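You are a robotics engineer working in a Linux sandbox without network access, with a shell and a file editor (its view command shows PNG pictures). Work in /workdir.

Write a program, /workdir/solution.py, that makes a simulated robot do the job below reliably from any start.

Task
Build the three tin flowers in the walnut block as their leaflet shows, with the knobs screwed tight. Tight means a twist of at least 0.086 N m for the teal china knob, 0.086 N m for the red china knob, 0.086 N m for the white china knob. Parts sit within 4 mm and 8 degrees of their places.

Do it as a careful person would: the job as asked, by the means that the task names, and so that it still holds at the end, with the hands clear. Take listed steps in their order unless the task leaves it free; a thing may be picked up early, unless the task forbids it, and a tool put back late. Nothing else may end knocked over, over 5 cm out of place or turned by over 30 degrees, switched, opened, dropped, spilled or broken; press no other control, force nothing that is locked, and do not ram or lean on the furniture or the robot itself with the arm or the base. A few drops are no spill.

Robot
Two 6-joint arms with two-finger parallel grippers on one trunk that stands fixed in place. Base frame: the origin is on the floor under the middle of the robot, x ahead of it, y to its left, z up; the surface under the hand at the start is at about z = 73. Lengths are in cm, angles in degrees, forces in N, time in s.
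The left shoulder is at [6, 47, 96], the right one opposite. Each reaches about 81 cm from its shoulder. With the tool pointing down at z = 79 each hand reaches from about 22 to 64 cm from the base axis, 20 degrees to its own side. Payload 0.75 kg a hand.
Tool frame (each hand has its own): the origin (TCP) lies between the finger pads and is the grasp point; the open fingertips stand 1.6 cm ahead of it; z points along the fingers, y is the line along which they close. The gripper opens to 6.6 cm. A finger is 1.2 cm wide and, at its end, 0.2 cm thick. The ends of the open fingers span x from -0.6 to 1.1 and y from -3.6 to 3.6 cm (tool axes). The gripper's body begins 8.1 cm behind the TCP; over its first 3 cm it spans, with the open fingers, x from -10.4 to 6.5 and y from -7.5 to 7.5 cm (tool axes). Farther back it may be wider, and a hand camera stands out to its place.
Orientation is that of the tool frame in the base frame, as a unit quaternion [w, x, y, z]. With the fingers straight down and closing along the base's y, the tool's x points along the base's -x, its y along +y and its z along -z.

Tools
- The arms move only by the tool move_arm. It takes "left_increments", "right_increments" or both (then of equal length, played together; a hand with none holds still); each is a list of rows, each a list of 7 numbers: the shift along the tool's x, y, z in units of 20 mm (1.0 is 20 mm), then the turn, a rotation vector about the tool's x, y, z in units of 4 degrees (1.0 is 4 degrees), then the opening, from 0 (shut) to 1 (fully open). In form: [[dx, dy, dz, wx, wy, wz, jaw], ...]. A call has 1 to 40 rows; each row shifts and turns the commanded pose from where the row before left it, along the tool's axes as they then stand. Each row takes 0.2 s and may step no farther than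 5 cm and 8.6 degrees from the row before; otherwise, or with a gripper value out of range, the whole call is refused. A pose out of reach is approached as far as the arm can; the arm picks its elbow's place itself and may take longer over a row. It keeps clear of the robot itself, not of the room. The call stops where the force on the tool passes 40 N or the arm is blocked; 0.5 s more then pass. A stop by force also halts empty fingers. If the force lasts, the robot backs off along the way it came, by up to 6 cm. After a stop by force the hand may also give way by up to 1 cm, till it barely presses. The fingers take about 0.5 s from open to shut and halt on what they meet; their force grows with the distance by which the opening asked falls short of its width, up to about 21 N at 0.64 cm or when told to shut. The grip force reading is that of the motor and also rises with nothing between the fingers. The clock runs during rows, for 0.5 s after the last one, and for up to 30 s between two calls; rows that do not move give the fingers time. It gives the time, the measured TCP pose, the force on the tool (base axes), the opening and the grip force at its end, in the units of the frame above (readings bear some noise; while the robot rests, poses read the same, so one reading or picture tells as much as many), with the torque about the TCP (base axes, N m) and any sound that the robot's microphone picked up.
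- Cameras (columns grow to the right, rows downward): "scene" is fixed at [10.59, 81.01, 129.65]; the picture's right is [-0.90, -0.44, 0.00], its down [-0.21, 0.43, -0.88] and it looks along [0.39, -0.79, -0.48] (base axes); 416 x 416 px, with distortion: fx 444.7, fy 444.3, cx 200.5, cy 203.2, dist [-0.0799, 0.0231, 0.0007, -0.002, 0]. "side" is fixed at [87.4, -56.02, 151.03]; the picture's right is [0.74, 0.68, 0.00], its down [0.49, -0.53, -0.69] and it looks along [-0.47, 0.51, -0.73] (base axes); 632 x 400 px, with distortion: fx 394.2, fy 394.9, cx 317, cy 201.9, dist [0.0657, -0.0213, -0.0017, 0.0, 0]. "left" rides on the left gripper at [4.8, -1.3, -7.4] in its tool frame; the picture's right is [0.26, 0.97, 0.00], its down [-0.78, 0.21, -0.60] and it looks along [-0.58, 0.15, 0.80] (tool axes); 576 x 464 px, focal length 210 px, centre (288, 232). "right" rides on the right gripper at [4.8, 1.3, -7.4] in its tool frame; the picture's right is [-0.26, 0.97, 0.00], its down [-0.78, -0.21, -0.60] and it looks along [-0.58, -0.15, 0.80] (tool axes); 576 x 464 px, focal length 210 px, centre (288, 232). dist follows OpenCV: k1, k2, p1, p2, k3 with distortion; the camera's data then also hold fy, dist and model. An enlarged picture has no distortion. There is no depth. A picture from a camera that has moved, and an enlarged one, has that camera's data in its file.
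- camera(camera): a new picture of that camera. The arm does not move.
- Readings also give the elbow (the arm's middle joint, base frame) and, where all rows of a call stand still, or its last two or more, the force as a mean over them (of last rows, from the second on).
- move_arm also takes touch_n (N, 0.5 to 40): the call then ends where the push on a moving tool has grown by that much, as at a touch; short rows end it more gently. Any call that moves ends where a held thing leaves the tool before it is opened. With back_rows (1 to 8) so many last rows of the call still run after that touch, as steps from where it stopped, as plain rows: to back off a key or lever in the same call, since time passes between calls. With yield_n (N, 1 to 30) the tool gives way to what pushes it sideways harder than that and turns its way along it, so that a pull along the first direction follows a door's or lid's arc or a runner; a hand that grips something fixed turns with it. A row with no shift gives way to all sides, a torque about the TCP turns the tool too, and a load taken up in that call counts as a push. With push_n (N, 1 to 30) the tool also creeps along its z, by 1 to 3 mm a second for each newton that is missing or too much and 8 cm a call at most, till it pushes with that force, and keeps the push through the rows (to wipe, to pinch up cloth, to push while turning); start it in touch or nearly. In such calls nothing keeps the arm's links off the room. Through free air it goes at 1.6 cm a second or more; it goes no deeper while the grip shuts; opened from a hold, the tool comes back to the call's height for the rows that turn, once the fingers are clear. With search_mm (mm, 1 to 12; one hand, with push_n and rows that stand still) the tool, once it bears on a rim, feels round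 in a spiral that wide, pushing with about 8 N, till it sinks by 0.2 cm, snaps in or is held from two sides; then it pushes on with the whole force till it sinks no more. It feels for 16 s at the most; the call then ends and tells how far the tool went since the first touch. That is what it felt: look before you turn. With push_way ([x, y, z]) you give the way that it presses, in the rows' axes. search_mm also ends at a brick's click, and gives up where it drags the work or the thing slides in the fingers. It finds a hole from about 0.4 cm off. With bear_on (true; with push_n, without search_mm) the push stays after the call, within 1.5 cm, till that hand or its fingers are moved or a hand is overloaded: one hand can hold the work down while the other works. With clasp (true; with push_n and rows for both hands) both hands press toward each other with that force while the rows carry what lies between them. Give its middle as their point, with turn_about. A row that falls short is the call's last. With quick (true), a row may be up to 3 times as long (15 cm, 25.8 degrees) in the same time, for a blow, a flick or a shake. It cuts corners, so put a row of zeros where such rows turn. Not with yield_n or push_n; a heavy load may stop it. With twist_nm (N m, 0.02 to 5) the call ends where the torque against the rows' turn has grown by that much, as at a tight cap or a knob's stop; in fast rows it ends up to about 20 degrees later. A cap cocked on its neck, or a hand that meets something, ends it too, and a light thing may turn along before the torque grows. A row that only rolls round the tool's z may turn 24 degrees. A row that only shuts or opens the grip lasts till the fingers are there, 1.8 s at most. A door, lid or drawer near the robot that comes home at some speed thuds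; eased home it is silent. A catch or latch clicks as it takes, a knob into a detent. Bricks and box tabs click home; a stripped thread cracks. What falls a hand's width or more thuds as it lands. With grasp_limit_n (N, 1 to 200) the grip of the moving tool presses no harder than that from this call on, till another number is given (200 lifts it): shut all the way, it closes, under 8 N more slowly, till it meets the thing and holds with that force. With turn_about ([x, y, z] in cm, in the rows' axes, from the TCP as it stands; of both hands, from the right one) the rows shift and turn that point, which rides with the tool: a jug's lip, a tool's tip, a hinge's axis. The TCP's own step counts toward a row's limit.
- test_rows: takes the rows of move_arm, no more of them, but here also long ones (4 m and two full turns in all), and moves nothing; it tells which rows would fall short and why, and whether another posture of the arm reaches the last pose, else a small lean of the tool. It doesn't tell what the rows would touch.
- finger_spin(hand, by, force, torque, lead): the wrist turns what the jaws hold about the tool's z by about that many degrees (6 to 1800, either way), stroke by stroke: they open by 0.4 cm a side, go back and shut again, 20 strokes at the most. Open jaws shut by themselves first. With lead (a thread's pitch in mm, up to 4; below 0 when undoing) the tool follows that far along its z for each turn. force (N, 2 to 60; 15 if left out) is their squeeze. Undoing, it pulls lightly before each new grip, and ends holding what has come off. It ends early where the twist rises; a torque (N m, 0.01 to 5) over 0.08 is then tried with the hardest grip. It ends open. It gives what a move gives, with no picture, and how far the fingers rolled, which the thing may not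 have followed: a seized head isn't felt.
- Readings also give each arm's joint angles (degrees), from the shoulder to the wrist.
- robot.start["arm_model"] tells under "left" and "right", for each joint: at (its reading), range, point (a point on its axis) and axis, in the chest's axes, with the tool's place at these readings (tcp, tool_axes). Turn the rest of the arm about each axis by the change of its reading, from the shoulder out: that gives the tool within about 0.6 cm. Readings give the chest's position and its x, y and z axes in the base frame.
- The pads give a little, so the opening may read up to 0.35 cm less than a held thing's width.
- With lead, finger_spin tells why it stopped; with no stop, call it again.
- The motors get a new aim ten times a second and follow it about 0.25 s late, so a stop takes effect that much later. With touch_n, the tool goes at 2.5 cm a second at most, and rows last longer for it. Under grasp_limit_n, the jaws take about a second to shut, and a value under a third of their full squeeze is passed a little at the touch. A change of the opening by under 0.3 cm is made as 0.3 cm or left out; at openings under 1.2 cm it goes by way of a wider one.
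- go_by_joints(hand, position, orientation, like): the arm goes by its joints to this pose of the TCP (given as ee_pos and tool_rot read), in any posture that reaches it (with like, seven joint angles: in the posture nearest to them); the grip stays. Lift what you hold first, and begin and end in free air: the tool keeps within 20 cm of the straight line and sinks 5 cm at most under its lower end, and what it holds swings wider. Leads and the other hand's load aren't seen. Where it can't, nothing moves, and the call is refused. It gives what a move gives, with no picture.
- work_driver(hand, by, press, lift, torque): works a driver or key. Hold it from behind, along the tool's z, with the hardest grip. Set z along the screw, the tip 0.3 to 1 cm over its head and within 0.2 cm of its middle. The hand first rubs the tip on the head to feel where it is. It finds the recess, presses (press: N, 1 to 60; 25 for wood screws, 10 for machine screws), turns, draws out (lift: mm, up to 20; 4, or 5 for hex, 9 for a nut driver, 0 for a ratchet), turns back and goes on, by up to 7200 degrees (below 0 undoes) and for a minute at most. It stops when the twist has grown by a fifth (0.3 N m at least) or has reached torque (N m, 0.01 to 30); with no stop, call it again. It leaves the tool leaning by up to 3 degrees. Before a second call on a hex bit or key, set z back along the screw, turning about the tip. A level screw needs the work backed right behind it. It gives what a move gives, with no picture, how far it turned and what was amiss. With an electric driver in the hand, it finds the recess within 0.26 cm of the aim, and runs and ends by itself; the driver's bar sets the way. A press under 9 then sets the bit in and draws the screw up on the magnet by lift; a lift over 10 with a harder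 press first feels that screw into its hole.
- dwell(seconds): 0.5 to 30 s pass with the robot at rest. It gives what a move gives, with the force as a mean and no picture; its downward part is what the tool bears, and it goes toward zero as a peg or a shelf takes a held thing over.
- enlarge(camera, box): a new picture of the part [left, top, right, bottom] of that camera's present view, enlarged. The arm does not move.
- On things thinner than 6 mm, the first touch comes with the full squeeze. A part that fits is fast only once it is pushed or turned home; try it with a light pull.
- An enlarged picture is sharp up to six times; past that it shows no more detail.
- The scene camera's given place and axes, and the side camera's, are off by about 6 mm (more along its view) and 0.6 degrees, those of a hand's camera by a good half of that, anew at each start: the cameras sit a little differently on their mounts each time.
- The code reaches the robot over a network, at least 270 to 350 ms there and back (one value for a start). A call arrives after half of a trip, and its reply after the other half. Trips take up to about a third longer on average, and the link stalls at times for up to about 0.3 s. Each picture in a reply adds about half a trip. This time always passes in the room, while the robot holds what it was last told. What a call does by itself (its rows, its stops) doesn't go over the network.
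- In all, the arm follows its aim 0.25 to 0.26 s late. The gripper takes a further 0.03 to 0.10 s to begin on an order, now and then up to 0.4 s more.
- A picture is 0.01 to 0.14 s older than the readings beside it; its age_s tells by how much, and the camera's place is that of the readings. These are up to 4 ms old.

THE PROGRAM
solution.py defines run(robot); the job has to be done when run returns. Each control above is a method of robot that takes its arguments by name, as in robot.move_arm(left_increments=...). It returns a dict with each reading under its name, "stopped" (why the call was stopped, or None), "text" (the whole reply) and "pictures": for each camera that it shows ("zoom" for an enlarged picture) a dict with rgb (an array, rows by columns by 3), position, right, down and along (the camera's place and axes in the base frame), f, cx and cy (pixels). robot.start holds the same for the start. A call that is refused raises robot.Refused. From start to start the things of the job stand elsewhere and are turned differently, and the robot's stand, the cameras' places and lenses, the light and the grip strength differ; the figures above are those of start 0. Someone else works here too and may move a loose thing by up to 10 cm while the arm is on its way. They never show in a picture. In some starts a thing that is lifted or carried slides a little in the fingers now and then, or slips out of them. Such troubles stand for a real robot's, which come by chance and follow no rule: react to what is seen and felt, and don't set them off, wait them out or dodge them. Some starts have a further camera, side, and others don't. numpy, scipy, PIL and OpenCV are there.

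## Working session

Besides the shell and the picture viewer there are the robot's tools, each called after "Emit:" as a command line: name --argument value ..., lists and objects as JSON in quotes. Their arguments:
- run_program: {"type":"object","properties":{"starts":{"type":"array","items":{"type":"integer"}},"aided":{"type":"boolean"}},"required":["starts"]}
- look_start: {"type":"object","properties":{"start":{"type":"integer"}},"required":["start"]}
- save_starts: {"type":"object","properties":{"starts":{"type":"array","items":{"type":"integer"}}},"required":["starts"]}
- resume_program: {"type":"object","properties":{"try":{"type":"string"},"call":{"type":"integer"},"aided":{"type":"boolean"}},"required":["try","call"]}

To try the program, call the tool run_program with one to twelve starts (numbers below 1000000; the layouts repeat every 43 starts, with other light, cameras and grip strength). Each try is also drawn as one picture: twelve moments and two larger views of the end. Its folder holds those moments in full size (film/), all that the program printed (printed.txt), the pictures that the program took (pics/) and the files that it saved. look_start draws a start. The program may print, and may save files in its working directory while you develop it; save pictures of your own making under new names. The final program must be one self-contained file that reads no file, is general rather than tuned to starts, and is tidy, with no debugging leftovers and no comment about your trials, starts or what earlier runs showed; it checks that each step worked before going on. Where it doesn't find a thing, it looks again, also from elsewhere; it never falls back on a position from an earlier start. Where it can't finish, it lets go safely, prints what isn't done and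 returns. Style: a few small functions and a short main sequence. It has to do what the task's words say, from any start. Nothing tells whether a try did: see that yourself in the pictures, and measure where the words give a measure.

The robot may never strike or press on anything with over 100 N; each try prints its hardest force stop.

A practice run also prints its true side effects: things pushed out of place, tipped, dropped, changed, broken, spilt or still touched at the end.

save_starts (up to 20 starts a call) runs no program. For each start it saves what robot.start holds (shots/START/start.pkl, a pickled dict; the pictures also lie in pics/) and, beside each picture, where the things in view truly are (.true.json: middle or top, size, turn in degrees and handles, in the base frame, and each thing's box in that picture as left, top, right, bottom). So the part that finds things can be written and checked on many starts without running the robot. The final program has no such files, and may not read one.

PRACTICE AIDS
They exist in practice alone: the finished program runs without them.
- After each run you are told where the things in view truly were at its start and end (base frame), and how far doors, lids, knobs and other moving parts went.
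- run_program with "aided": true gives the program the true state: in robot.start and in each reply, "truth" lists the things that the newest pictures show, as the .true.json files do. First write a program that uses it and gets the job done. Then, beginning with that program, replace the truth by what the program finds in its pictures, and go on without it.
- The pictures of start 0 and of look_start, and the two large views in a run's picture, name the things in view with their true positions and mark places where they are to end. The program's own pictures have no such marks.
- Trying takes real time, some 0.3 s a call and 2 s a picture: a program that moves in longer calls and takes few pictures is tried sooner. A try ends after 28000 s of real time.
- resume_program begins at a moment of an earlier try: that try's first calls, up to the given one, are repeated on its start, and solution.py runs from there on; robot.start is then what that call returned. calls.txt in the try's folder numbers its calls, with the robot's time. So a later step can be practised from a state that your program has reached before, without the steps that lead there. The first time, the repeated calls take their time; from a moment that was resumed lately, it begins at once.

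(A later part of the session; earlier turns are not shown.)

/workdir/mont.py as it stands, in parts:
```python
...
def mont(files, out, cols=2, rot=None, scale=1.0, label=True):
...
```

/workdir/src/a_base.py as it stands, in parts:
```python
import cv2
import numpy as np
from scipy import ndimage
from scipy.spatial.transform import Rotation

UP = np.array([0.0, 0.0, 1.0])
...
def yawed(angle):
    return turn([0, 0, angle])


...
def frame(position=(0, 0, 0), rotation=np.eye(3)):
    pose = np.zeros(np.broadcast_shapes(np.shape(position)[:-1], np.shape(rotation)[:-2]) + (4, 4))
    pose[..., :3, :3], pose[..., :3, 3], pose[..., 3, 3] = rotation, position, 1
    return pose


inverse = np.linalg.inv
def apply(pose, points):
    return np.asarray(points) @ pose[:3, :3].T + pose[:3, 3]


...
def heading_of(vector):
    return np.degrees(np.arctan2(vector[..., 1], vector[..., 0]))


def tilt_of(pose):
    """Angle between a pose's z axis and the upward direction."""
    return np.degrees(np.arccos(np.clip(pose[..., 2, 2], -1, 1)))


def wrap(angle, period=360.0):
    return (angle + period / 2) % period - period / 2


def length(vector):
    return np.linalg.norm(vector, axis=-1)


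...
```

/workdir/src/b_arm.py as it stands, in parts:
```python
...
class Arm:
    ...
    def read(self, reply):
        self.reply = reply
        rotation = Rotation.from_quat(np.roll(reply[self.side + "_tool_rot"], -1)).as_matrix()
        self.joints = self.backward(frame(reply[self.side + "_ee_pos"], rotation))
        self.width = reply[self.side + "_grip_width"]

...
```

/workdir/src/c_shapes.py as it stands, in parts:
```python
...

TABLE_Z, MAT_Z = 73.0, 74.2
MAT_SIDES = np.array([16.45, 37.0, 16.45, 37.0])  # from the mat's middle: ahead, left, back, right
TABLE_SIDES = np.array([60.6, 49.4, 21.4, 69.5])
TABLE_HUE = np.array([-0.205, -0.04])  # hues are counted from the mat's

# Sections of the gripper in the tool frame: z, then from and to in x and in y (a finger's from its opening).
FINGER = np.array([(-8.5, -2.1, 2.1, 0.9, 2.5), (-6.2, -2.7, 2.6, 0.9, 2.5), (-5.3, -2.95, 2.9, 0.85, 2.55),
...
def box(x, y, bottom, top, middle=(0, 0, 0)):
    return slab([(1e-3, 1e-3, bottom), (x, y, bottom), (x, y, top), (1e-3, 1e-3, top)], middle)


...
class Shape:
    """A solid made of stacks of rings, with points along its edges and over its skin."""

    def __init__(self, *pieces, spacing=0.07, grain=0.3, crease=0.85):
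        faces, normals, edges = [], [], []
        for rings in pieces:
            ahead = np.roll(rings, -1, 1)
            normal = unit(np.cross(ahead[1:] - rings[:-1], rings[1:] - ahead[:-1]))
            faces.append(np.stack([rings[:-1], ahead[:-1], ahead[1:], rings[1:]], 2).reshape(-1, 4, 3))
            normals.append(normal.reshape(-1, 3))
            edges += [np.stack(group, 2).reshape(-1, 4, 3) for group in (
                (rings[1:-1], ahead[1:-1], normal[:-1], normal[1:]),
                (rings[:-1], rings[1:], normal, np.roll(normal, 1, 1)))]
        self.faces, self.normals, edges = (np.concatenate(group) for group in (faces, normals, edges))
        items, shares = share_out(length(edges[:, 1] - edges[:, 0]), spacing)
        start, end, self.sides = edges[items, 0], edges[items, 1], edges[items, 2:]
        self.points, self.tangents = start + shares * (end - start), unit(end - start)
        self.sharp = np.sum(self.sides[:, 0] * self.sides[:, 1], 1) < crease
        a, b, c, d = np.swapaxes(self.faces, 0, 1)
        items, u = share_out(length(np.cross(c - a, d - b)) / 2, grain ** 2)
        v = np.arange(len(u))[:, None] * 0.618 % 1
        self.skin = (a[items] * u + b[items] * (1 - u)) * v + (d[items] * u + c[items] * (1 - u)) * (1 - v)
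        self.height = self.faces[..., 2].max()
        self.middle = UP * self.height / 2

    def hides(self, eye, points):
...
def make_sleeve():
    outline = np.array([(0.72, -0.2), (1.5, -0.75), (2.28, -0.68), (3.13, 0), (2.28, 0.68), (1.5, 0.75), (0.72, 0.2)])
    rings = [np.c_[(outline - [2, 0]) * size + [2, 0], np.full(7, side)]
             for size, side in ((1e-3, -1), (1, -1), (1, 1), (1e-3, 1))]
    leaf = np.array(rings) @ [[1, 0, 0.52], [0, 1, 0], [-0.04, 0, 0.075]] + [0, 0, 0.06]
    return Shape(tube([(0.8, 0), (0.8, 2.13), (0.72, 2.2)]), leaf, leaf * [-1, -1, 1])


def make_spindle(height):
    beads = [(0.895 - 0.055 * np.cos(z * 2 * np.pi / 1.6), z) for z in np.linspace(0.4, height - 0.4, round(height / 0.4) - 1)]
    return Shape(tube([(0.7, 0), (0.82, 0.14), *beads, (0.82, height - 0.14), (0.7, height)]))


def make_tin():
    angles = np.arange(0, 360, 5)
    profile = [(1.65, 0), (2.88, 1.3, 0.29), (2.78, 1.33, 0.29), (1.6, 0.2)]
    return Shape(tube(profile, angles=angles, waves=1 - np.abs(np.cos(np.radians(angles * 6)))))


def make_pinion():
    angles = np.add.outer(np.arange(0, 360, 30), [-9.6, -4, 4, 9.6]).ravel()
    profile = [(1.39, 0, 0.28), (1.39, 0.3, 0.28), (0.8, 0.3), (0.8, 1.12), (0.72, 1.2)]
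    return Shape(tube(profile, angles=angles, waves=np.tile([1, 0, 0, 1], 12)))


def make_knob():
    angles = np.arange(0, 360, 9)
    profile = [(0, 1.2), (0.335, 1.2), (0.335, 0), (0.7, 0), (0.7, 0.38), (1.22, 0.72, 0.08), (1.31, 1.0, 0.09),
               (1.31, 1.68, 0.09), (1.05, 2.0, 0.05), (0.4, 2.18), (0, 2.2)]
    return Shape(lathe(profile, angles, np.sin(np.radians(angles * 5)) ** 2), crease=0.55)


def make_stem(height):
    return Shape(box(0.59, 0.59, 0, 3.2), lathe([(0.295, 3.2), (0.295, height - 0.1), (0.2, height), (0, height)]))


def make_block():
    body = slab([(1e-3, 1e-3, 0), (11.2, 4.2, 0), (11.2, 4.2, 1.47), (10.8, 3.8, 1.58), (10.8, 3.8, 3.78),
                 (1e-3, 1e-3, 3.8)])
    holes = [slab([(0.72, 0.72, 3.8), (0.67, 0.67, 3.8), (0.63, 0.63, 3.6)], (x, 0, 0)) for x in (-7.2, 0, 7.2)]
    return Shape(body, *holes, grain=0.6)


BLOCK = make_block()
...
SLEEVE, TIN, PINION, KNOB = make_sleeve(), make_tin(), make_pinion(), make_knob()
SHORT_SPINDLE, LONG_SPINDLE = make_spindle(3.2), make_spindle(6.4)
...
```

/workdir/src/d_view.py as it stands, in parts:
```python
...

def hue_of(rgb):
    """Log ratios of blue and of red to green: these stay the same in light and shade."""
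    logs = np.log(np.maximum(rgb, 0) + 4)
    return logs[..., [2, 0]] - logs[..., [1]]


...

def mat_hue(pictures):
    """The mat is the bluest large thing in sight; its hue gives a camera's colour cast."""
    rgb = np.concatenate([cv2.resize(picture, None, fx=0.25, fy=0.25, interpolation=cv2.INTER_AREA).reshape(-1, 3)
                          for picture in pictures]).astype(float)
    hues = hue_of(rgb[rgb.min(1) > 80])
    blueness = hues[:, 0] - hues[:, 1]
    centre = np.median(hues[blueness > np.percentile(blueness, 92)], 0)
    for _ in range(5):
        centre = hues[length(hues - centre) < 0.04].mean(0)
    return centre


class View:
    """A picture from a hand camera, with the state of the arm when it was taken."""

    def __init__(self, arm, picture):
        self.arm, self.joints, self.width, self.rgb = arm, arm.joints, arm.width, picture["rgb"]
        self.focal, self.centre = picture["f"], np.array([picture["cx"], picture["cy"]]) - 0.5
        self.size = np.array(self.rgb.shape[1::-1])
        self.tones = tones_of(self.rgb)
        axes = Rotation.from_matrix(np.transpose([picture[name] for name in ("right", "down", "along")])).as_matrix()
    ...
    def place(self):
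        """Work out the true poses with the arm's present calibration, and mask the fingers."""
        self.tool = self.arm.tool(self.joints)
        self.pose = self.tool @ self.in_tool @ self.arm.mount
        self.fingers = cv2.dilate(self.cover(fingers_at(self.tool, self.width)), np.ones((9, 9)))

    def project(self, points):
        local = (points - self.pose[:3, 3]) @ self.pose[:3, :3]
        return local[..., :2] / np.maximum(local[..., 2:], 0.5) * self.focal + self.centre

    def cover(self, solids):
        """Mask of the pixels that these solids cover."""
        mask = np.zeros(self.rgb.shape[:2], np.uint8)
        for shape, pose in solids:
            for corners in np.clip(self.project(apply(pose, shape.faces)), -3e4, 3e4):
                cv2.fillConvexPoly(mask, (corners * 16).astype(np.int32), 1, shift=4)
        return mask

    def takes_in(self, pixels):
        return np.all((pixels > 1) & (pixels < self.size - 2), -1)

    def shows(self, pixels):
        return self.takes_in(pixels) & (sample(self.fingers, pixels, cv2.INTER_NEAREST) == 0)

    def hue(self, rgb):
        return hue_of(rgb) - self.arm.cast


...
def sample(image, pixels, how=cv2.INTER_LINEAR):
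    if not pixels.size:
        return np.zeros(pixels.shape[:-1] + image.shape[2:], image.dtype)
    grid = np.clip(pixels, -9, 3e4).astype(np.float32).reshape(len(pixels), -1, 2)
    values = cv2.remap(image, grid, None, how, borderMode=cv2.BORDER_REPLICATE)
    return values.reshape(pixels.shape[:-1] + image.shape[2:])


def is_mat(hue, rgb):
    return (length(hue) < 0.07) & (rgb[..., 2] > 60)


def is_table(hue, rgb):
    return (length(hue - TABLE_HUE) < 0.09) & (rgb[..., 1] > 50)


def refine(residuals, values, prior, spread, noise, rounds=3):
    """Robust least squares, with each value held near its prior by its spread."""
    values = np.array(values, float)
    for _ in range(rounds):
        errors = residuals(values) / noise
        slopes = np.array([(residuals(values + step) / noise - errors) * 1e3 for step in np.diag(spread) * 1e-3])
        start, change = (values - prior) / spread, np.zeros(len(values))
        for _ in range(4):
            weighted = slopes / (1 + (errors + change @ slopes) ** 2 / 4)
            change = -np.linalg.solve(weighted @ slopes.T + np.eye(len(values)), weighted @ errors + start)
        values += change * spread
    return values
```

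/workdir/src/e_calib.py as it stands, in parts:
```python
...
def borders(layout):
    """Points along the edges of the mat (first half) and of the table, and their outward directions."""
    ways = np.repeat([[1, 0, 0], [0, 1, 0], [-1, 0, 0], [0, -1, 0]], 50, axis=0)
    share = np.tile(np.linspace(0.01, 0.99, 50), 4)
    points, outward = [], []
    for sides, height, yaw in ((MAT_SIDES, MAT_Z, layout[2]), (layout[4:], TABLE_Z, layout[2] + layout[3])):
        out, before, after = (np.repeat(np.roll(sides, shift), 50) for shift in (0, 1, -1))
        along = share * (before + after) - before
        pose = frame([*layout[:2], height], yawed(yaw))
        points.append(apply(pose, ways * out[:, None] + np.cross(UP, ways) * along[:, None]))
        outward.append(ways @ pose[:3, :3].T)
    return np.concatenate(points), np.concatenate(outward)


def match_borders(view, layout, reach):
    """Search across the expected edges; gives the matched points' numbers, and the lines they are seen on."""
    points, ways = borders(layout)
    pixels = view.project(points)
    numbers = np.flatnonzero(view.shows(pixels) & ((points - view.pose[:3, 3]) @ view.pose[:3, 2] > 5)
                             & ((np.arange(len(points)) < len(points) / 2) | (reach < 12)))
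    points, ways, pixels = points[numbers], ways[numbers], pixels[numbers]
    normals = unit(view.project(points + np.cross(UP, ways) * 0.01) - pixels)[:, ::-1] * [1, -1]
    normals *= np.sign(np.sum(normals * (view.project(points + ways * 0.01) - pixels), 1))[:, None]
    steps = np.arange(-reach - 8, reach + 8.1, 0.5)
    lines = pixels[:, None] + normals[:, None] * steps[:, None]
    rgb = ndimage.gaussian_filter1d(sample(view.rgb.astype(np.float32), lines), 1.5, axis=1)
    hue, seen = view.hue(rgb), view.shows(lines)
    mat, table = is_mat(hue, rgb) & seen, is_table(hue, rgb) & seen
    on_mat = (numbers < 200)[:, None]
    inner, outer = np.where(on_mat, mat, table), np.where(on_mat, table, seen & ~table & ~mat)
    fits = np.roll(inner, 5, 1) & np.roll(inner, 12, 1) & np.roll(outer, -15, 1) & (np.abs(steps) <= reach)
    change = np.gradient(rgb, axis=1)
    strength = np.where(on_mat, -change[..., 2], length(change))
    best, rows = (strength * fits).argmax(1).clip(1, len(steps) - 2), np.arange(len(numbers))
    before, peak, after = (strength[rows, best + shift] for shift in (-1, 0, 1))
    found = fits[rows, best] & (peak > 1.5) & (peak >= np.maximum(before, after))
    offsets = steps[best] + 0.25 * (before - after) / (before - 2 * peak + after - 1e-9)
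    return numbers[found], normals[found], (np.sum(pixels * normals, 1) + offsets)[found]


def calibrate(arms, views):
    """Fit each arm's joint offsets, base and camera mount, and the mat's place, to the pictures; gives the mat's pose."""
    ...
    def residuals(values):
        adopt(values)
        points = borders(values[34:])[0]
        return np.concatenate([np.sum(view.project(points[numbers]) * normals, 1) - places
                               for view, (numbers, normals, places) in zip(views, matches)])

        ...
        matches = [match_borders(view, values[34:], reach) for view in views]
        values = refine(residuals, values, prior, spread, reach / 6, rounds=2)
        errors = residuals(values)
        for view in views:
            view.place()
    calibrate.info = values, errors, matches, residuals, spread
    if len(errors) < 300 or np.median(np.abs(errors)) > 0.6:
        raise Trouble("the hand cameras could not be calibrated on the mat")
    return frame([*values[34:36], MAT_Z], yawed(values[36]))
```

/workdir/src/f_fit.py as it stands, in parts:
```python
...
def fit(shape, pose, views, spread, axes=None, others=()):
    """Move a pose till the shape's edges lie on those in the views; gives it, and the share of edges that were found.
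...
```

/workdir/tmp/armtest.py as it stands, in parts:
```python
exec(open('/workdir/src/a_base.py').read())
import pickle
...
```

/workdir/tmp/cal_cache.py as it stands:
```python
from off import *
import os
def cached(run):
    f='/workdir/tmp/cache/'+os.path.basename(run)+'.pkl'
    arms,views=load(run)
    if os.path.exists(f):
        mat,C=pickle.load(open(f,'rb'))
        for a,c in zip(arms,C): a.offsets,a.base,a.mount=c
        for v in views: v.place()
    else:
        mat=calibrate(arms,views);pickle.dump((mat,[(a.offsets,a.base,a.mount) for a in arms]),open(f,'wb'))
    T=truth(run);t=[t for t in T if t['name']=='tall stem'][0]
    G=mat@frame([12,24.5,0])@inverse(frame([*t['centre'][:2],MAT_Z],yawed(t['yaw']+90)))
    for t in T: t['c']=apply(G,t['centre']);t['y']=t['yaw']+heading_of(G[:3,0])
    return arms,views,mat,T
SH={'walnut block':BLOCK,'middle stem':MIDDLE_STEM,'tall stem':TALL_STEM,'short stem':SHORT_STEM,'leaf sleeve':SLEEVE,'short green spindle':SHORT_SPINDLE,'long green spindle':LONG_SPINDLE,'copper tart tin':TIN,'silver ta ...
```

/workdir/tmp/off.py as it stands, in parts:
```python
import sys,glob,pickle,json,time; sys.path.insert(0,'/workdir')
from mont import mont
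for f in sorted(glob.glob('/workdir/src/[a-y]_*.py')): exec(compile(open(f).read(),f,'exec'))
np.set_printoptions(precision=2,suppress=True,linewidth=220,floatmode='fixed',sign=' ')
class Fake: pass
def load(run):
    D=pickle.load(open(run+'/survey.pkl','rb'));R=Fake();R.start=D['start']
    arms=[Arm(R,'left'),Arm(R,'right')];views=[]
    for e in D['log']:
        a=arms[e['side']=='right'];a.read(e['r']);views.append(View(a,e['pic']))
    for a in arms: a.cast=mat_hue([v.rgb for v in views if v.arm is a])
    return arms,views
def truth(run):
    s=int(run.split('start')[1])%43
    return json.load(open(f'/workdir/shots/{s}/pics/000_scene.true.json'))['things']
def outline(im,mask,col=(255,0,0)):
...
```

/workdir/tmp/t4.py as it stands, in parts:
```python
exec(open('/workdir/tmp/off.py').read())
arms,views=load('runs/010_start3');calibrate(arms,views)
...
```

```bash
cd /workdir && cp -r src src_ctx3 && python3 - <<'E'
import re
p='src/d_view.py';s=open(p).read()
s=s.replace('''def hue_of(rgb):
    """Log ratios of blue and of red to green: these stay the same in light and shade."""
    logs = np.log(np.maximum(rgb, 0) + 4)
    return logs[..., [2, 0]] - logs[..., [1]]
''','''def colour_of(rgb):
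    """The hue, as log ratios of blue and of red to green (alike in light and shade), and the log brightness."""
    return np.log(np.maximum(rgb, 0) + 4) @ np.float32([[0, 1, 0], [-1, -1, 1], [1, 0, 0]])


def is_mat(colour):
    return (length(colour[..., :2]) < 0.07) & (colour[..., 2] > -1.1)


def is_table(colour):
    return (length(colour[..., :2] - TABLE_HUE) < 0.09) & (colour[..., 2] > -1.2)
''')
s=s.replace('''def is_mat(hue, rgb):
    return (length(hue) < 0.07) & (rgb[..., 2] > 60)


def is_table(hue, rgb):
    return (length(hue - TABLE_HUE) < 0.09) & (rgb[..., 1] > 50)


''','')
a=s.index('def mat_hue');b=s.index('class View')
s=s[:a]+'''def mat_colour(pictures):
    """The mat is the bluest large thing in sight; its colour gives a camera's cast and brightness."""
    rgb = np.concatenate([cv2.resize(picture, None, fx=0.25, fy=0.25, interpolation=cv2.INTER_AREA).reshape(-1, 3)
                          for picture in pictures]).astype(float)
    colours = colour_of(rgb[rgb.min(1) > 80])
    blueness = colours[:, 0] - colours[:, 1]
    centre = np.median(colours[blueness > np.percentile(blueness, 92)], 0)
    for _ in range(5):
        centre = np.median(colours[length((colours - centre)[:, :2]) < 0.04], 0)
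    return centre.astype(np.float32)


'''+s[b:]
s=s.replace('''    def hue(self, rgb):
        return hue_of(rgb) - self.arm.cast
''','''    @cached_property
    def paints(self):
        """For each pixel one bit a paint that it may show, and a last bit for the bare mat or table."""
        colour = colour_of(cv2.GaussianBlur(self.rgb.astype(np.float32), (0, 0), 0.7)) - self.arm.cast
        polar = heading_of(colour) % 360, length(colour[..., :2]), colour[..., 2]
        masks = [np.all([(low < value) & (value < high) for value, (low, high) in zip(polar, ranges)], 0)
                 for ranges in PAINTS.values()]
        masks.append(is_mat(colour) | is_table(colour) | is_mat(colour - np.r_[TABLE_HUE / 2, 0]))
        return sum(mask.astype(np.uint16) << bit for bit, mask in enumerate(masks))

    def votes(self, paint):
        """A picture that is 1 for this paint, -1 for bare ground, a little under 0 for other things."""
        mine, bare = (self.paints >> bit & 1 > 0 for bit in (list(PAINTS).index(paint), len(PAINTS)))
        return np.where(bare, -1, np.where(mine, 1, -0.3)).astype(np.float32) * (self.fingers == 0)
''')
open(p,'w').write(s)
p='src/e_calib.py';s=open(p).read()
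s=s.replace('''    hue, seen = view.hue(rgb), view.shows(lines)
    mat, table = is_mat(hue, rgb) & seen, is_table(hue, rgb) & seen''','''    colour, seen = colour_of(rgb) - view.arm.cast, view.shows(lines)
    mat, table = is_mat(colour) & seen, is_table(colour) & seen''')
s=s.replace('''    for sides, height, yaw in ((MAT_SIDES, MAT_Z, layout[2]), (layout[4:], TABLE_Z, layout[2] + layout[3])):''','''    for sides, height, yaw in ((MAT_SIDES, MAT_LEVEL, layout[2]), (layout[4:], MAT_LEVEL + TABLE_Z, layout[2] + layout[3])):''')
s=s.replace('''        errors = residuals(values)
        for view in views:
            view.place()
    calibrate.info = values, errors, matches, residuals, spread
''','''        errors = residuals(values)
        for view in views:
            view.place()
''')
s=s.replace('''    return frame([*values[34:36], MAT_Z], yawed(values[36]))''','''    mat = frame([*values[34:36], MAT_LEVEL], yawed(values[36]))
    for arm in arms:
        arm.base = inverse(mat) @ arm.base
    for view in views:
        view.place()
    return mat''')
open(p,'w').write(s)
p='src/a_base.py';s=open(p).read()
s=s.replace('import cv2\n','from functools import cached_property\n\nimport cv2\n').replace('from scipy.spatial.transform','from scipy.spatial import cKDTree\nfrom scipy.spatial.transform')
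open(p,'w').write(s)
p='src/c_shapes.py';s=open(p).read()
s=s.replace('TABLE_Z, MAT_Z = 73.0, 74.2\n','MAT_LEVEL = 74.2  # over the floor; once the arms are calibrated, all places count from the middle of the mat\'s top\nTABLE_Z = -1.2\n')
s=s.replace('''# Sections of the gripper''','''# Paints: the direction (degrees) and distance of their hue from the mat's, and their log brightness against it.
PAINTS = dict(green=((188, 225), (0.31, 9), (-9, 9)), brass=((145, 172), (0.48, 9), (-9, 9)),
              copper=((112, 143), (0.58, 9), (-9, 9)), walnut=((108, 143), (0.25, 0.75), (-9, -0.3)),
              dark=((90, 200), (0.05, 0.35), (-9, -0.55)), silver=((112, 152), (0.1, 0.2), (-1, 9)),
              white=((112, 155), (0.1, 0.28), (-0.35, 9)), teal=((235, 275), (0.22, 9), (-9, 9)),
              red=((75, 112), (0.5, 9), (-9, 9)))

# Sections of the gripper''')
open(p,'w').write(s)
p='tmp/off.py';s=open(p).read().replace('mat_hue','mat_colour');open(p,'w').write(s)
p='tmp/cal_cache.py';s=open(p).read().replace("G=mat@frame([12,24.5,0])@inverse(frame([*t['centre'][:2],MAT_Z],yawed(t['yaw']+90)))","G=frame([12,24.5,0])@inverse(frame([*t['centre'][:2],MAT_LEVEL],yawed(t['yaw']+90)))");open(p,'w').write(s)
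E
rm tmp/cache/*; cat > tmp/s5.py <<'E'
from cal_cache import *
pal=np.array([(0,200,0),(255,220,0),(255,110,0),(120,60,20),(90,0,160),(150,150,150),(255,255,255),(0,200,200),(255,0,0),(40,60,90)],'u1')
ims=[]
for run,ks in(('010_start0',(1,10,14)),('010_start8',(2,10,12)),('010_start4',(3,11,15))):
    arms,views,mat,T=cached('/workdir/runs/'+run);print(mat[:3,3],[a.cast for a in arms])
    for k in ks:
        v=views[k];im=np.zeros_like(v.rgb)
        for b in range(10): im[v.paints>>b&1>0]=pal[b]
        im[v.fingers>0]=(0,0,60);ims.append(im)
mont(ims,'a.png',3)
E
cd tmp; rm -f a.png; python3 s5.py
```

```text
[43.61 -0.34 74.20] [array([ 0.05, -0.10,  5.18], dtype=float32), array([ 0.02, -0.05,  5.20], dtype=float32)]
[ 48.13 -10.49  74.20] [array([ 0.07, -0.11,  5.12], dtype=float32), array([ 0.06, -0.11,  5.06], dtype=float32)]
[39.19 -0.25 74.20] [array([ 0.03, -0.06,  4.96], dtype=float32), array([ 0.02, -0.06,  5.04], dtype=float32)]
```

View /workdir/tmp/a.png

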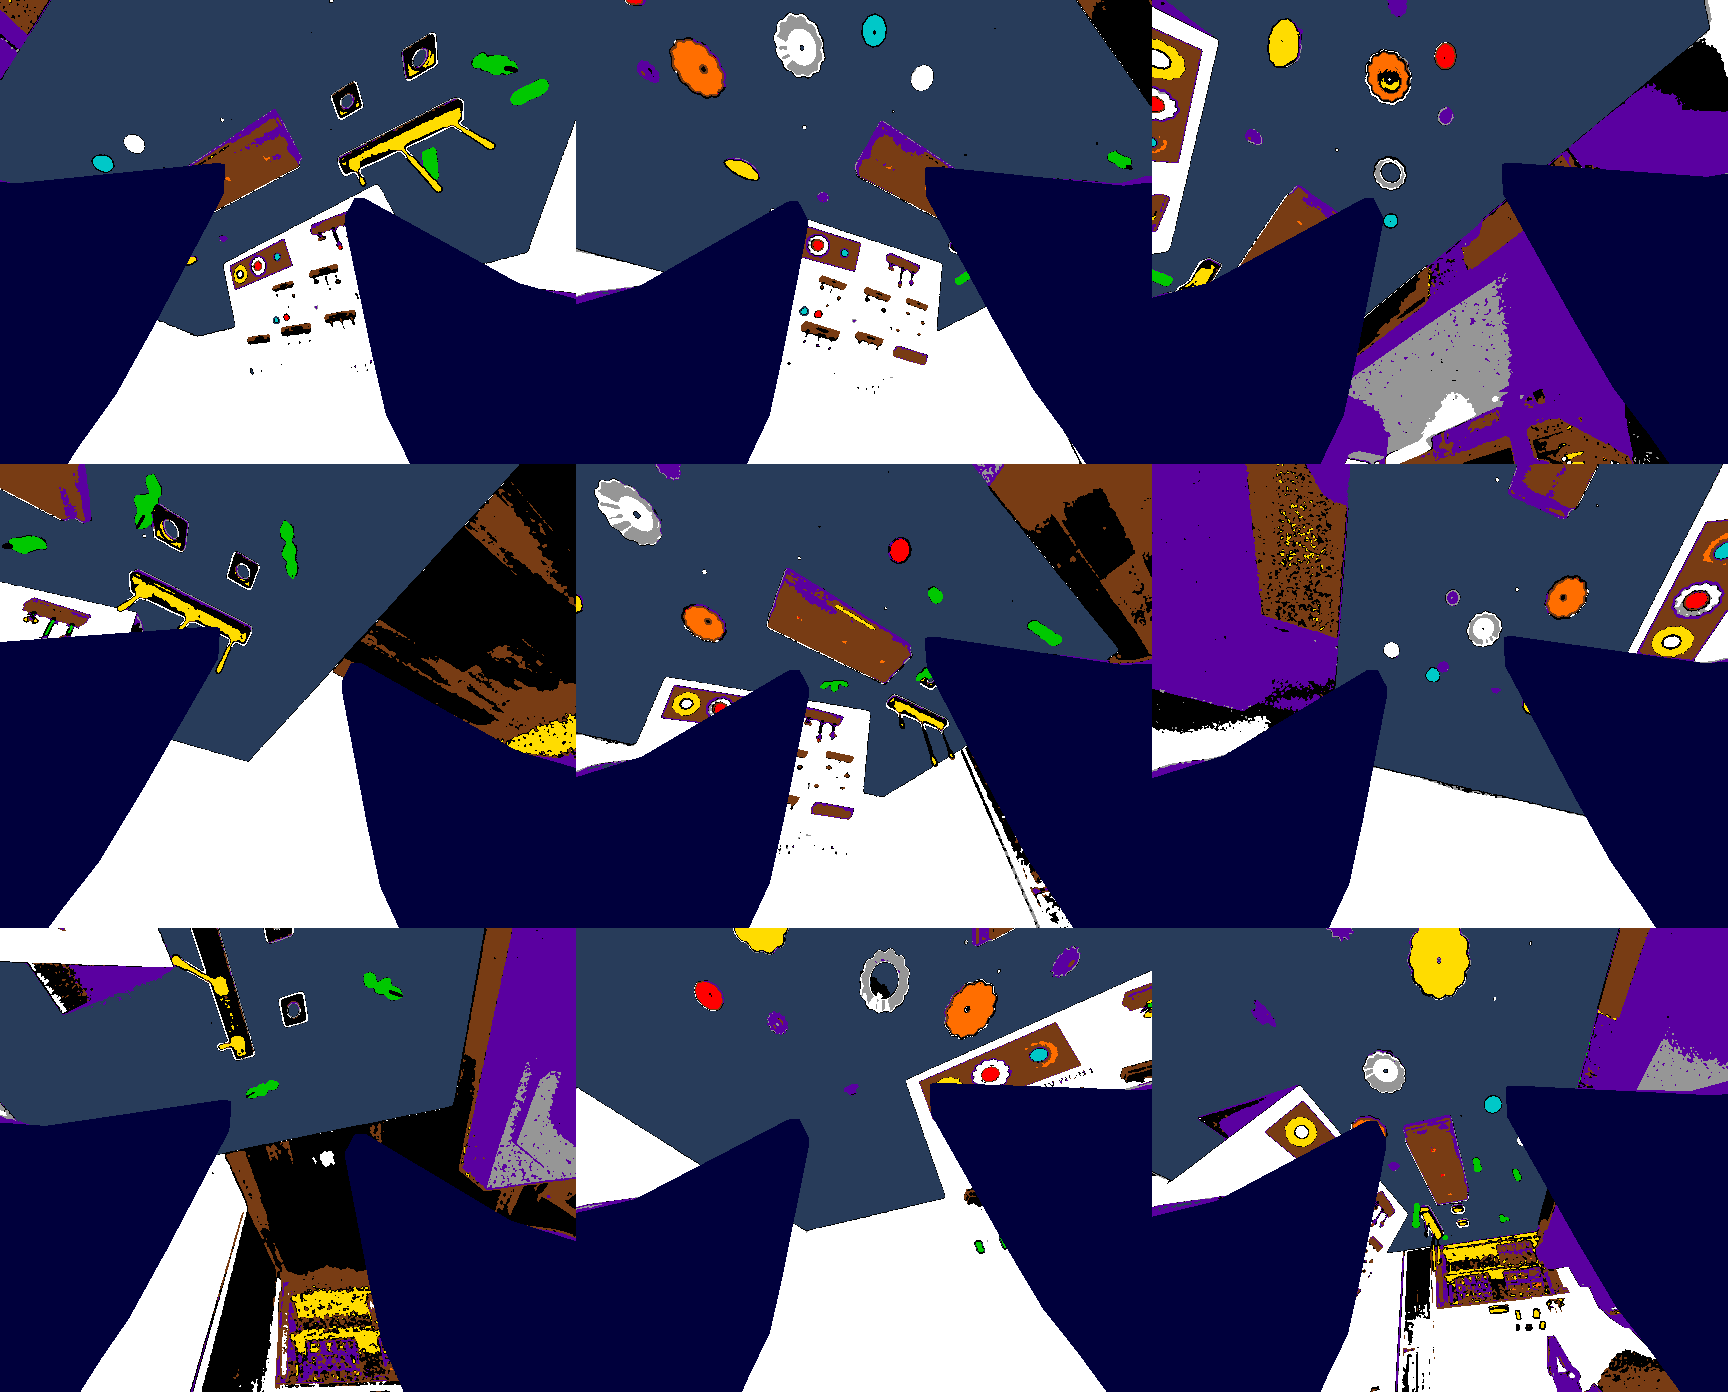

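```bash
cd /workdir && python3 - <<'E'
p='src/d_view.py';s=open(p).read()
s=s.replace('''        colour = colour_of(cv2.GaussianBlur(self.rgb.astype(np.float32), (0, 0), 0.7)) - self.arm.cast
''','''        colour = colour_of(cv2.GaussianBlur(self.rgb.astype(np.float32), (0, 0), 0.7)) - self.arm.cast
        colour[self.rgb.min(2) > 232] = GLARE
''')
s=s.replace('''        masks.append(is_mat(colour) | is_table(colour) | is_mat(colour - np.r_[TABLE_HUE / 2, 0]))
''','''        bare = [length(colour[..., :2] - TABLE_HUE * share) < 0.06 for share in (0, 0.35, 0.7, 1.05)]
        masks.append(np.any(bare, 0) & (colour[..., 2] > -0.9))
''')
open(p,'w').write(s)
p='src/c_shapes.py';s=open(p).read()
s=s.replace("dark=((90, 200), (0.05, 0.35), (-9, -0.55))","dark=((90, 178), (0.05, 0.35), (-9, -0.5))")
s=s.replace('''              red=((75, 112), (0.5, 9), (-9, 9)))
''','''              red=((75, 112), (0.5, 9), (-9, 9)))
GLARE = -0.11, 0.11, 0.4
''')
s=s.replace('''    def __init__(self, *pieces, spacing=0.07, grain=0.3, crease=0.85):
''','''    def __init__(self, *pieces, spacing=0.07, grain=0.3, crease=0.85, rests=(0,), fold=12):
        self.rests, self.fold = rests, fold  # the tilts at which it lies still; its symmetry about z
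''')
s=s.replace('''        self.height = self.faces[..., 2].max()
        self.middle = UP * self.height / 2
''','''        self.halo = self.skin + self.normals[items] * 0.7
        self.height = self.faces[..., 2].max()
        self.middle = UP * self.height / 2
        self.radius = length(self.skin - self.middle).max()
''')
s=s.replace("leaf, leaf * [-1, -1, 1])","leaf, leaf * [-1, -1, 1], rests=(0, 90, 180), fold=2)")
s=s.replace("(0.82, height - 0.14), (0.7, height)]))","(0.82, height - 0.14), (0.7, height)]), rests=(0, 90))")
s=s.replace("np.abs(np.cos(np.radians(angles * 6)))))","np.abs(np.cos(np.radians(angles * 6)))), rests=(0, 180))")
s=s.replace("waves=np.tile([1, 0, 0, 1], 12)))","waves=np.tile([1, 0, 0, 1], 12)), rests=(0, 125, 180))")
s=s.replace("crease=0.55)","crease=0.55, rests=(0, 90, 180), fold=10)")
s=s.replace("(0.2, height), (0, height)]))","(0.2, height), (0, height)]),\n                 rests=(0, 90), fold=4)")
s=s.replace("return Shape(body, *holes, grain=0.6)","return Shape(body, *holes, grain=0.6, fold=2)")
s+='''FIXTURES = Shape(box(1.4, 8.5, 0, 1.6, (12, 24.5, 0)), *(box(1.6, 1.6, 0, 0.8, (3, y, 0)) for y in (20, 29)), grain=0.4)
'''
open(p,'w').write(s)
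E
cat > src/g_find.py <<'E'


# ---------------------------------------------------------------- finding things

CELL = 0.4
GROUND = np.stack(np.meshgrid(np.arange(-21, 34, CELL), np.arange(-64, 49, CELL), [0], indexing="ij"), -1)[:, :, 0]


def floor(points):
    """The height of the mat or the table under these points."""
    return np.where((np.abs(points[..., 0]) < MAT_SIDES[0]) & (np.abs(points[..., 1]) < MAT_SIDES[1]), 0, TABLE_Z)


def evidence(views, paint, points):
    """How far the views agree that these points are inside a thing of this paint (1) or in free air (-1)."""
    total, weight = 0, 2
    for view in views:
        pixels = view.project(points)
        votes = sample(view.votes(paint), pixels, cv2.INTER_NEAREST) * view.takes_in(pixels)
        votes = votes * view.focal / length(points - view.pose[:3, 3])
        total, weight = total + votes, weight + np.abs(votes)
    return total / weight


def find_leaflet(views):
    """The leaflet is the large thing that hides the table beyond the mat; gives its ground, and points on its face."""
    hidden = (evidence(views, "white", GROUND + UP * TABLE_Z) > -0.3) & (GROUND[..., 0] > MAT_SIDES[0])
    hidden = cv2.morphologyEx(hidden.astype(np.uint8), cv2.MORPH_OPEN, np.ones((17, 41))) > 0
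    foot = GROUND[hidden.argmax(0), np.arange(hidden.shape[1])][hidden.any(0)][::2] + UP * TABLE_Z
    return hidden, (foot[:, None] + np.arange(0, 30, 0.8)[:, None] * [0.5, 0, 0.87]).reshape(-1, 3)


def rest_turns(shape):
    """Orientations in which a thing may lie, and whether each needs an edge to lean on."""
    tilts = sorted({*shape.rests, *((20, 40) if len(shape.rests) > 1 and shape.height < 4 else ())})
    step = min(15, 35 / shape.radius)
    angles = np.array([(heading, tilt, spin) for tilt in tilts
                       for heading in np.arange(0, 360 if tilt % 180 else 360 / shape.fold, step)
                       for spin in ((0, 45, 90, 135) if shape.fold == 2 and tilt % 180 else (0,))])
    return Rotation.from_euler("ZYZ", angles, degrees=True).as_matrix(), ~np.isin(angles[:, 1], shape.rests)


def guesses(shape, volume, corner, spots):
    """For each way of lying, at each spot: the pose, and how well the shape fills the volume of evidence."""
    def filled(points):
        cells = np.clip(np.round((points - corner) / CELL).astype(int), 0, np.array(volume.shape) - 1)
        return volume[cells[..., 0], cells[..., 1], cells[..., 2]]

    chosen = np.linspace(0, len(shape.skin) - 1, 90).astype(int)
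    poses, scores = [], []
    for rotation, leaning in zip(*rest_turns(shape)):
        skin, halo = ((points[chosen] - shape.middle) @ rotation.T for points in (shape.skin, shape.halo))
        under = floor(spots[:, None] + skin)
        middles = spots + UP * (under - skin[:, 2]).max(1)[:, None]
        poses.append(frame(middles - rotation @ shape.middle, rotation))
        scores.append(filled(middles[:, None] + skin).mean(1) - 0.4 * filled(middles[:, None] + halo).clip(0).mean(1)
                      - 0.15 * leaning * (np.ptp(under, axis=1) == 0))
    return np.array(poses), np.array(scores)


def best_views(views, shape, pose, count=4):
    points = apply(pose, shape.skin[::9])
    merits = [view.shows(view.project(points)).mean() ** 3 * view.focal / length(view.pose[:3, 3] - pose[:3, 3])
              for view in views]
    return [views[number] for number in np.argsort(merits)[::-1][:count] if merits[number] > 1]


def appraise(views, paint, shape, pose, others):
    """Fit a guess; gives the area of its paint that it explains, weighted by the edges found, that share, and its pose."""
    pose, share = fit(shape, pose, views, [0.15, 0.15, 0.1, *[min(6, 15 / shape.radius)] * 3], others=others)
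    areas = [np.sum(view.votes(paint) * (view.cover([(shape, pose)]) > view.cover(others)))
             * ((apply(pose, shape.middle) - view.pose[:3, 3]) @ view.pose[:3, 2]) ** 3
             / length(apply(pose, shape.middle) - view.pose[:3, 3]) / view.focal ** 2 for view in views]
    return np.mean(areas) * share, share, pose


def locate(views, paint, shapes, region, others):
    """Explain what the views show of a paint within a region of the ground by these shapes, the clearest first."""
    spots = GROUND[region]
    layers = spots[:, None] + UP * (floor(spots)[:, None, None] + [[0.3], [0.9], [1.5]])
    spots = spots[evidence(views, paint, layers).max(1) > 0.1] if len(spots) else spots
    found, shapes = [], list(shapes)
    if not len(spots):
        return found
    reach = max(shape.radius for shape in shapes) + 1
    corner, far = spots.min(0) - [reach, reach, 1.4], spots.max(0) + [reach, reach, 7.4]
    volume = evidence(views, paint, np.stack(np.meshgrid(*map(np.arange, corner, far, [CELL] * 3), indexing="ij"), -1))
    tables = {shape: guesses(shape, volume, corner, spots) for shape in shapes}
    for _ in range(len(shapes) + 3):
        top = np.max([tables[shape][1].max(0) for shape in shapes], 0)
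        if top.max() < 0.1:
            break
        near, trials = length(spots - spots[top.argmax()]) < 2.2, []
        for shape in dict.fromkeys(shapes):
            poses, scores = tables[shape][0][:, near].reshape(-1, 4, 4), tables[shape][1][:, near].ravel()
            for _ in range(4):
                pose = poses[scores.argmax()]
                if scores.max() > top.max() - 0.2:
                    seen_in = best_views(views, shape, pose)
                    trials += [(*appraise(seen_in, paint, shape, pose, others + found), shape, scores.max())] if seen_in else []
                scores[poses[:, :3, 2] @ pose[:3, 2] > 0.85] = -9
        area, share, pose, shape, score = max(trials, key=lambda trial: trial[0], default=(0, 0, None, None, 0))
        locate.log.append((paint, top.max(), trials))
        if area > 0 and share > 0.3:
            found.append((shape, pose))
            shapes.remove(shape)
            near = cKDTree(apply(pose, shape.skin)[:, :2]).query(spots[:, :2])[0] < 0.5
        for _, scores in tables.values():
            scores[:, near] = -9
        if not shapes:
            break
    return found
locate.log = []
E
cat > tmp/s6.py <<'E'
from cal_cache import *
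NM={v:k for k,v in dict(block=BLOCK,sleeve=SLEEVE,shortsp=SHORT_SPINDLE,longsp=LONG_SPINDLE,tin=TIN,pinion=PINION,knob=KNOB).items()}
runs=sorted(glob.glob('/workdir/runs/010_start*'))
for run in [r for r in runs if len(sys.argv)<2 or r.split('start')[1] in sys.argv[1:]]:
    arms,views,mat,T=cached(run);t0=time.process_time()
    hidden,face=find_leaflet(views);free=~hidden;solids=[];out=[];locate.log.clear()
    print(run,'leaflet',face[0],face[-38])
    for paint,shapes in (('walnut',[BLOCK]),('green',[SLEEVE]*3+[SHORT_SPINDLE,LONG_SPINDLE]),('copper',[TIN]),('brass',[TIN]),('silver',[TIN]),('red',[KNOB]),('teal',[KNOB]),('white',[KNOB]),('dark',[PINION]*3)):
        pts=np.concatenate([FIXTURES.skin]+[apply(p,s.skin) for s,p in solids]);free=~hidden&(cKDTree(pts[:,:2]).query(GROUND[...,:2],distance_upper_bound=1)[0]>.5)
        t1=time.process_time();n=len(locate.log);F=locate(views,paint,shapes,free,solids);solids+=F
        for s,P in F:
            c=apply(P,s.middle);ts=[t for t in T if SH[t['name']] is s and (paint in t['name'] or paint in('green','dark'))];t=min(ts,key=lambda t:length(t['c']-c),default=None)
            if t is None: out.append(f'{paint} {c.round(1)} tilt {tilt_of(P):.0f}');continue
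            e=length(t['c']-c);dy=wrap(heading_of(P[:3,0])-t['y'],180) if s.fold==2 and t['tilt']<10 else 0
            bad=e>.45 or abs(tilt_of(P)-t['tilt'])>10 or abs(dy)>8
            out.append(f"{'***' if bad else ''}{NM[s]} e{e:.1f} t{tilt_of(P):.0f}/{t['tilt']}")
            if bad:
                for pa,top,tr in locate.log[n:]:
                    if any(x[2] is P for x in tr): print('   ',pa,t['c'],[(NM[x[3]],f'{x[0]:.2f} q{x[1]:.2f} s{x[4]:.2f} t{tilt_of(x[2]):.0f}') for x in tr])
        if len(F)<len(shapes): out.append(f'***MISSING {paint}')
        out[-1]+=f' ({time.process_time()-t1:.1f}s)'
    print('  ',' | '.join(out),f'{time.process_time()-t0:.1f}s',flush=True)
E
cd tmp; export OMP_NUM_THREADS=1 OPENBLAS_NUM_THREADS=1; (python3 s6.py 0 1 2 3 4 5 > o1.txt 2>&1 &  python3 s6.py 7 8 9 12 20 22 > o2.txt 2>&1; wait); cat o1.txt o2.txt
```

```text
/workdir/runs/010_start0 leaflet [27.80 -4.00 -1.20] [30.60 22.40 -1.20]
Traceback (most recent call last):
  File "/workdir/tmp/s6.py", line 10, in <module>
    t1=time.process_time();n=len(locate.log);F=locate(views,paint,shapes,free,solids);solids+=F
                                               ~~~~~~^^^^^^^^^^^^^^^^^^^^^^^^^^^^^^^^
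  File "/workdir/src/g_find.py", line 81, in locate
    spots = spots[evidence(views, paint, layers).max(1) > 0.1] if len(spots) else spots
                  ~~~~~~~~^^^^^^^^^^^^^^^^^^^^^^
  File "/workdir/src/g_find.py", line 19, in evidence
    votes = sample(view.votes(paint), pixels, cv2.INTER_NEAREST) * view.takes_in(pixels)
            ~~~~~~^^^^^^^^^^^^^^^^^^^^^^^^^^^^^^^^^^^^^^^^^^^^^^
  File "/workdir/src/d_view.py", line 110, in sample
    values = cv2.remap(image, grid, None, how, borderMode=cv2.BORDER_REPLICATE)
cv2.error: OpenCV(4.12.0) /io/opencv/modules/imgproc/src/imgwarp.cpp:1713: error: (-215:Assertion failed) dst.cols < SHRT_MAX && dst.rows < SHRT_MAX && src.cols < SHRT_MAX && src.rows < SHRT_MAX in function 'remap'

/workdir/runs/010_start12 leaflet [29.80 -3.20 -1.20] [30.20 24.80 -1.20]
Traceback (most recent call last):
  File "/workdir/tmp/s6.py", line 10, in <module>
    t1=time.process_time();n=len(locate.log);F=locate(views,paint,shapes,free,solids);solids+=F
                                               ~~~~~~^^^^^^^^^^^^^^^^^^^^^^^^^^^^^^^^
  File "/workdir/src/g_find.py", line 81, in locate
    spots = spots[evidence(views, paint, layers).max(1) > 0.1] if len(spots) else spots
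                  ~~~~~~~~^^^^^^^^^^^^^^^^^^^^^^
  File "/workdir/src/g_find.py", line 19, in evidence
    votes = sample(view.votes(paint), pixels, cv2.INTER_NEAREST) * view.takes_in(pixels)
            ~~~~~~^^^^^^^^^^^^^^^^^^^^^^^^^^^^^^^^^^^^^^^^^^^^^^
  File "/workdir/src/d_view.py", line 110, in sample
    values = cv2.remap(image, grid, None, how, borderMode=cv2.BORDER_REPLICATE)
cv2.error: OpenCV(4.12.0) /io/opencv/modules/imgproc/src/imgwarp.cpp:1713: error: (-215:Assertion failed) dst.cols < SHRT_MAX && dst.rows < SHRT_MAX && src.cols < SHRT_MAX && src.rows < SHRT_MAX in function 'remap'
```

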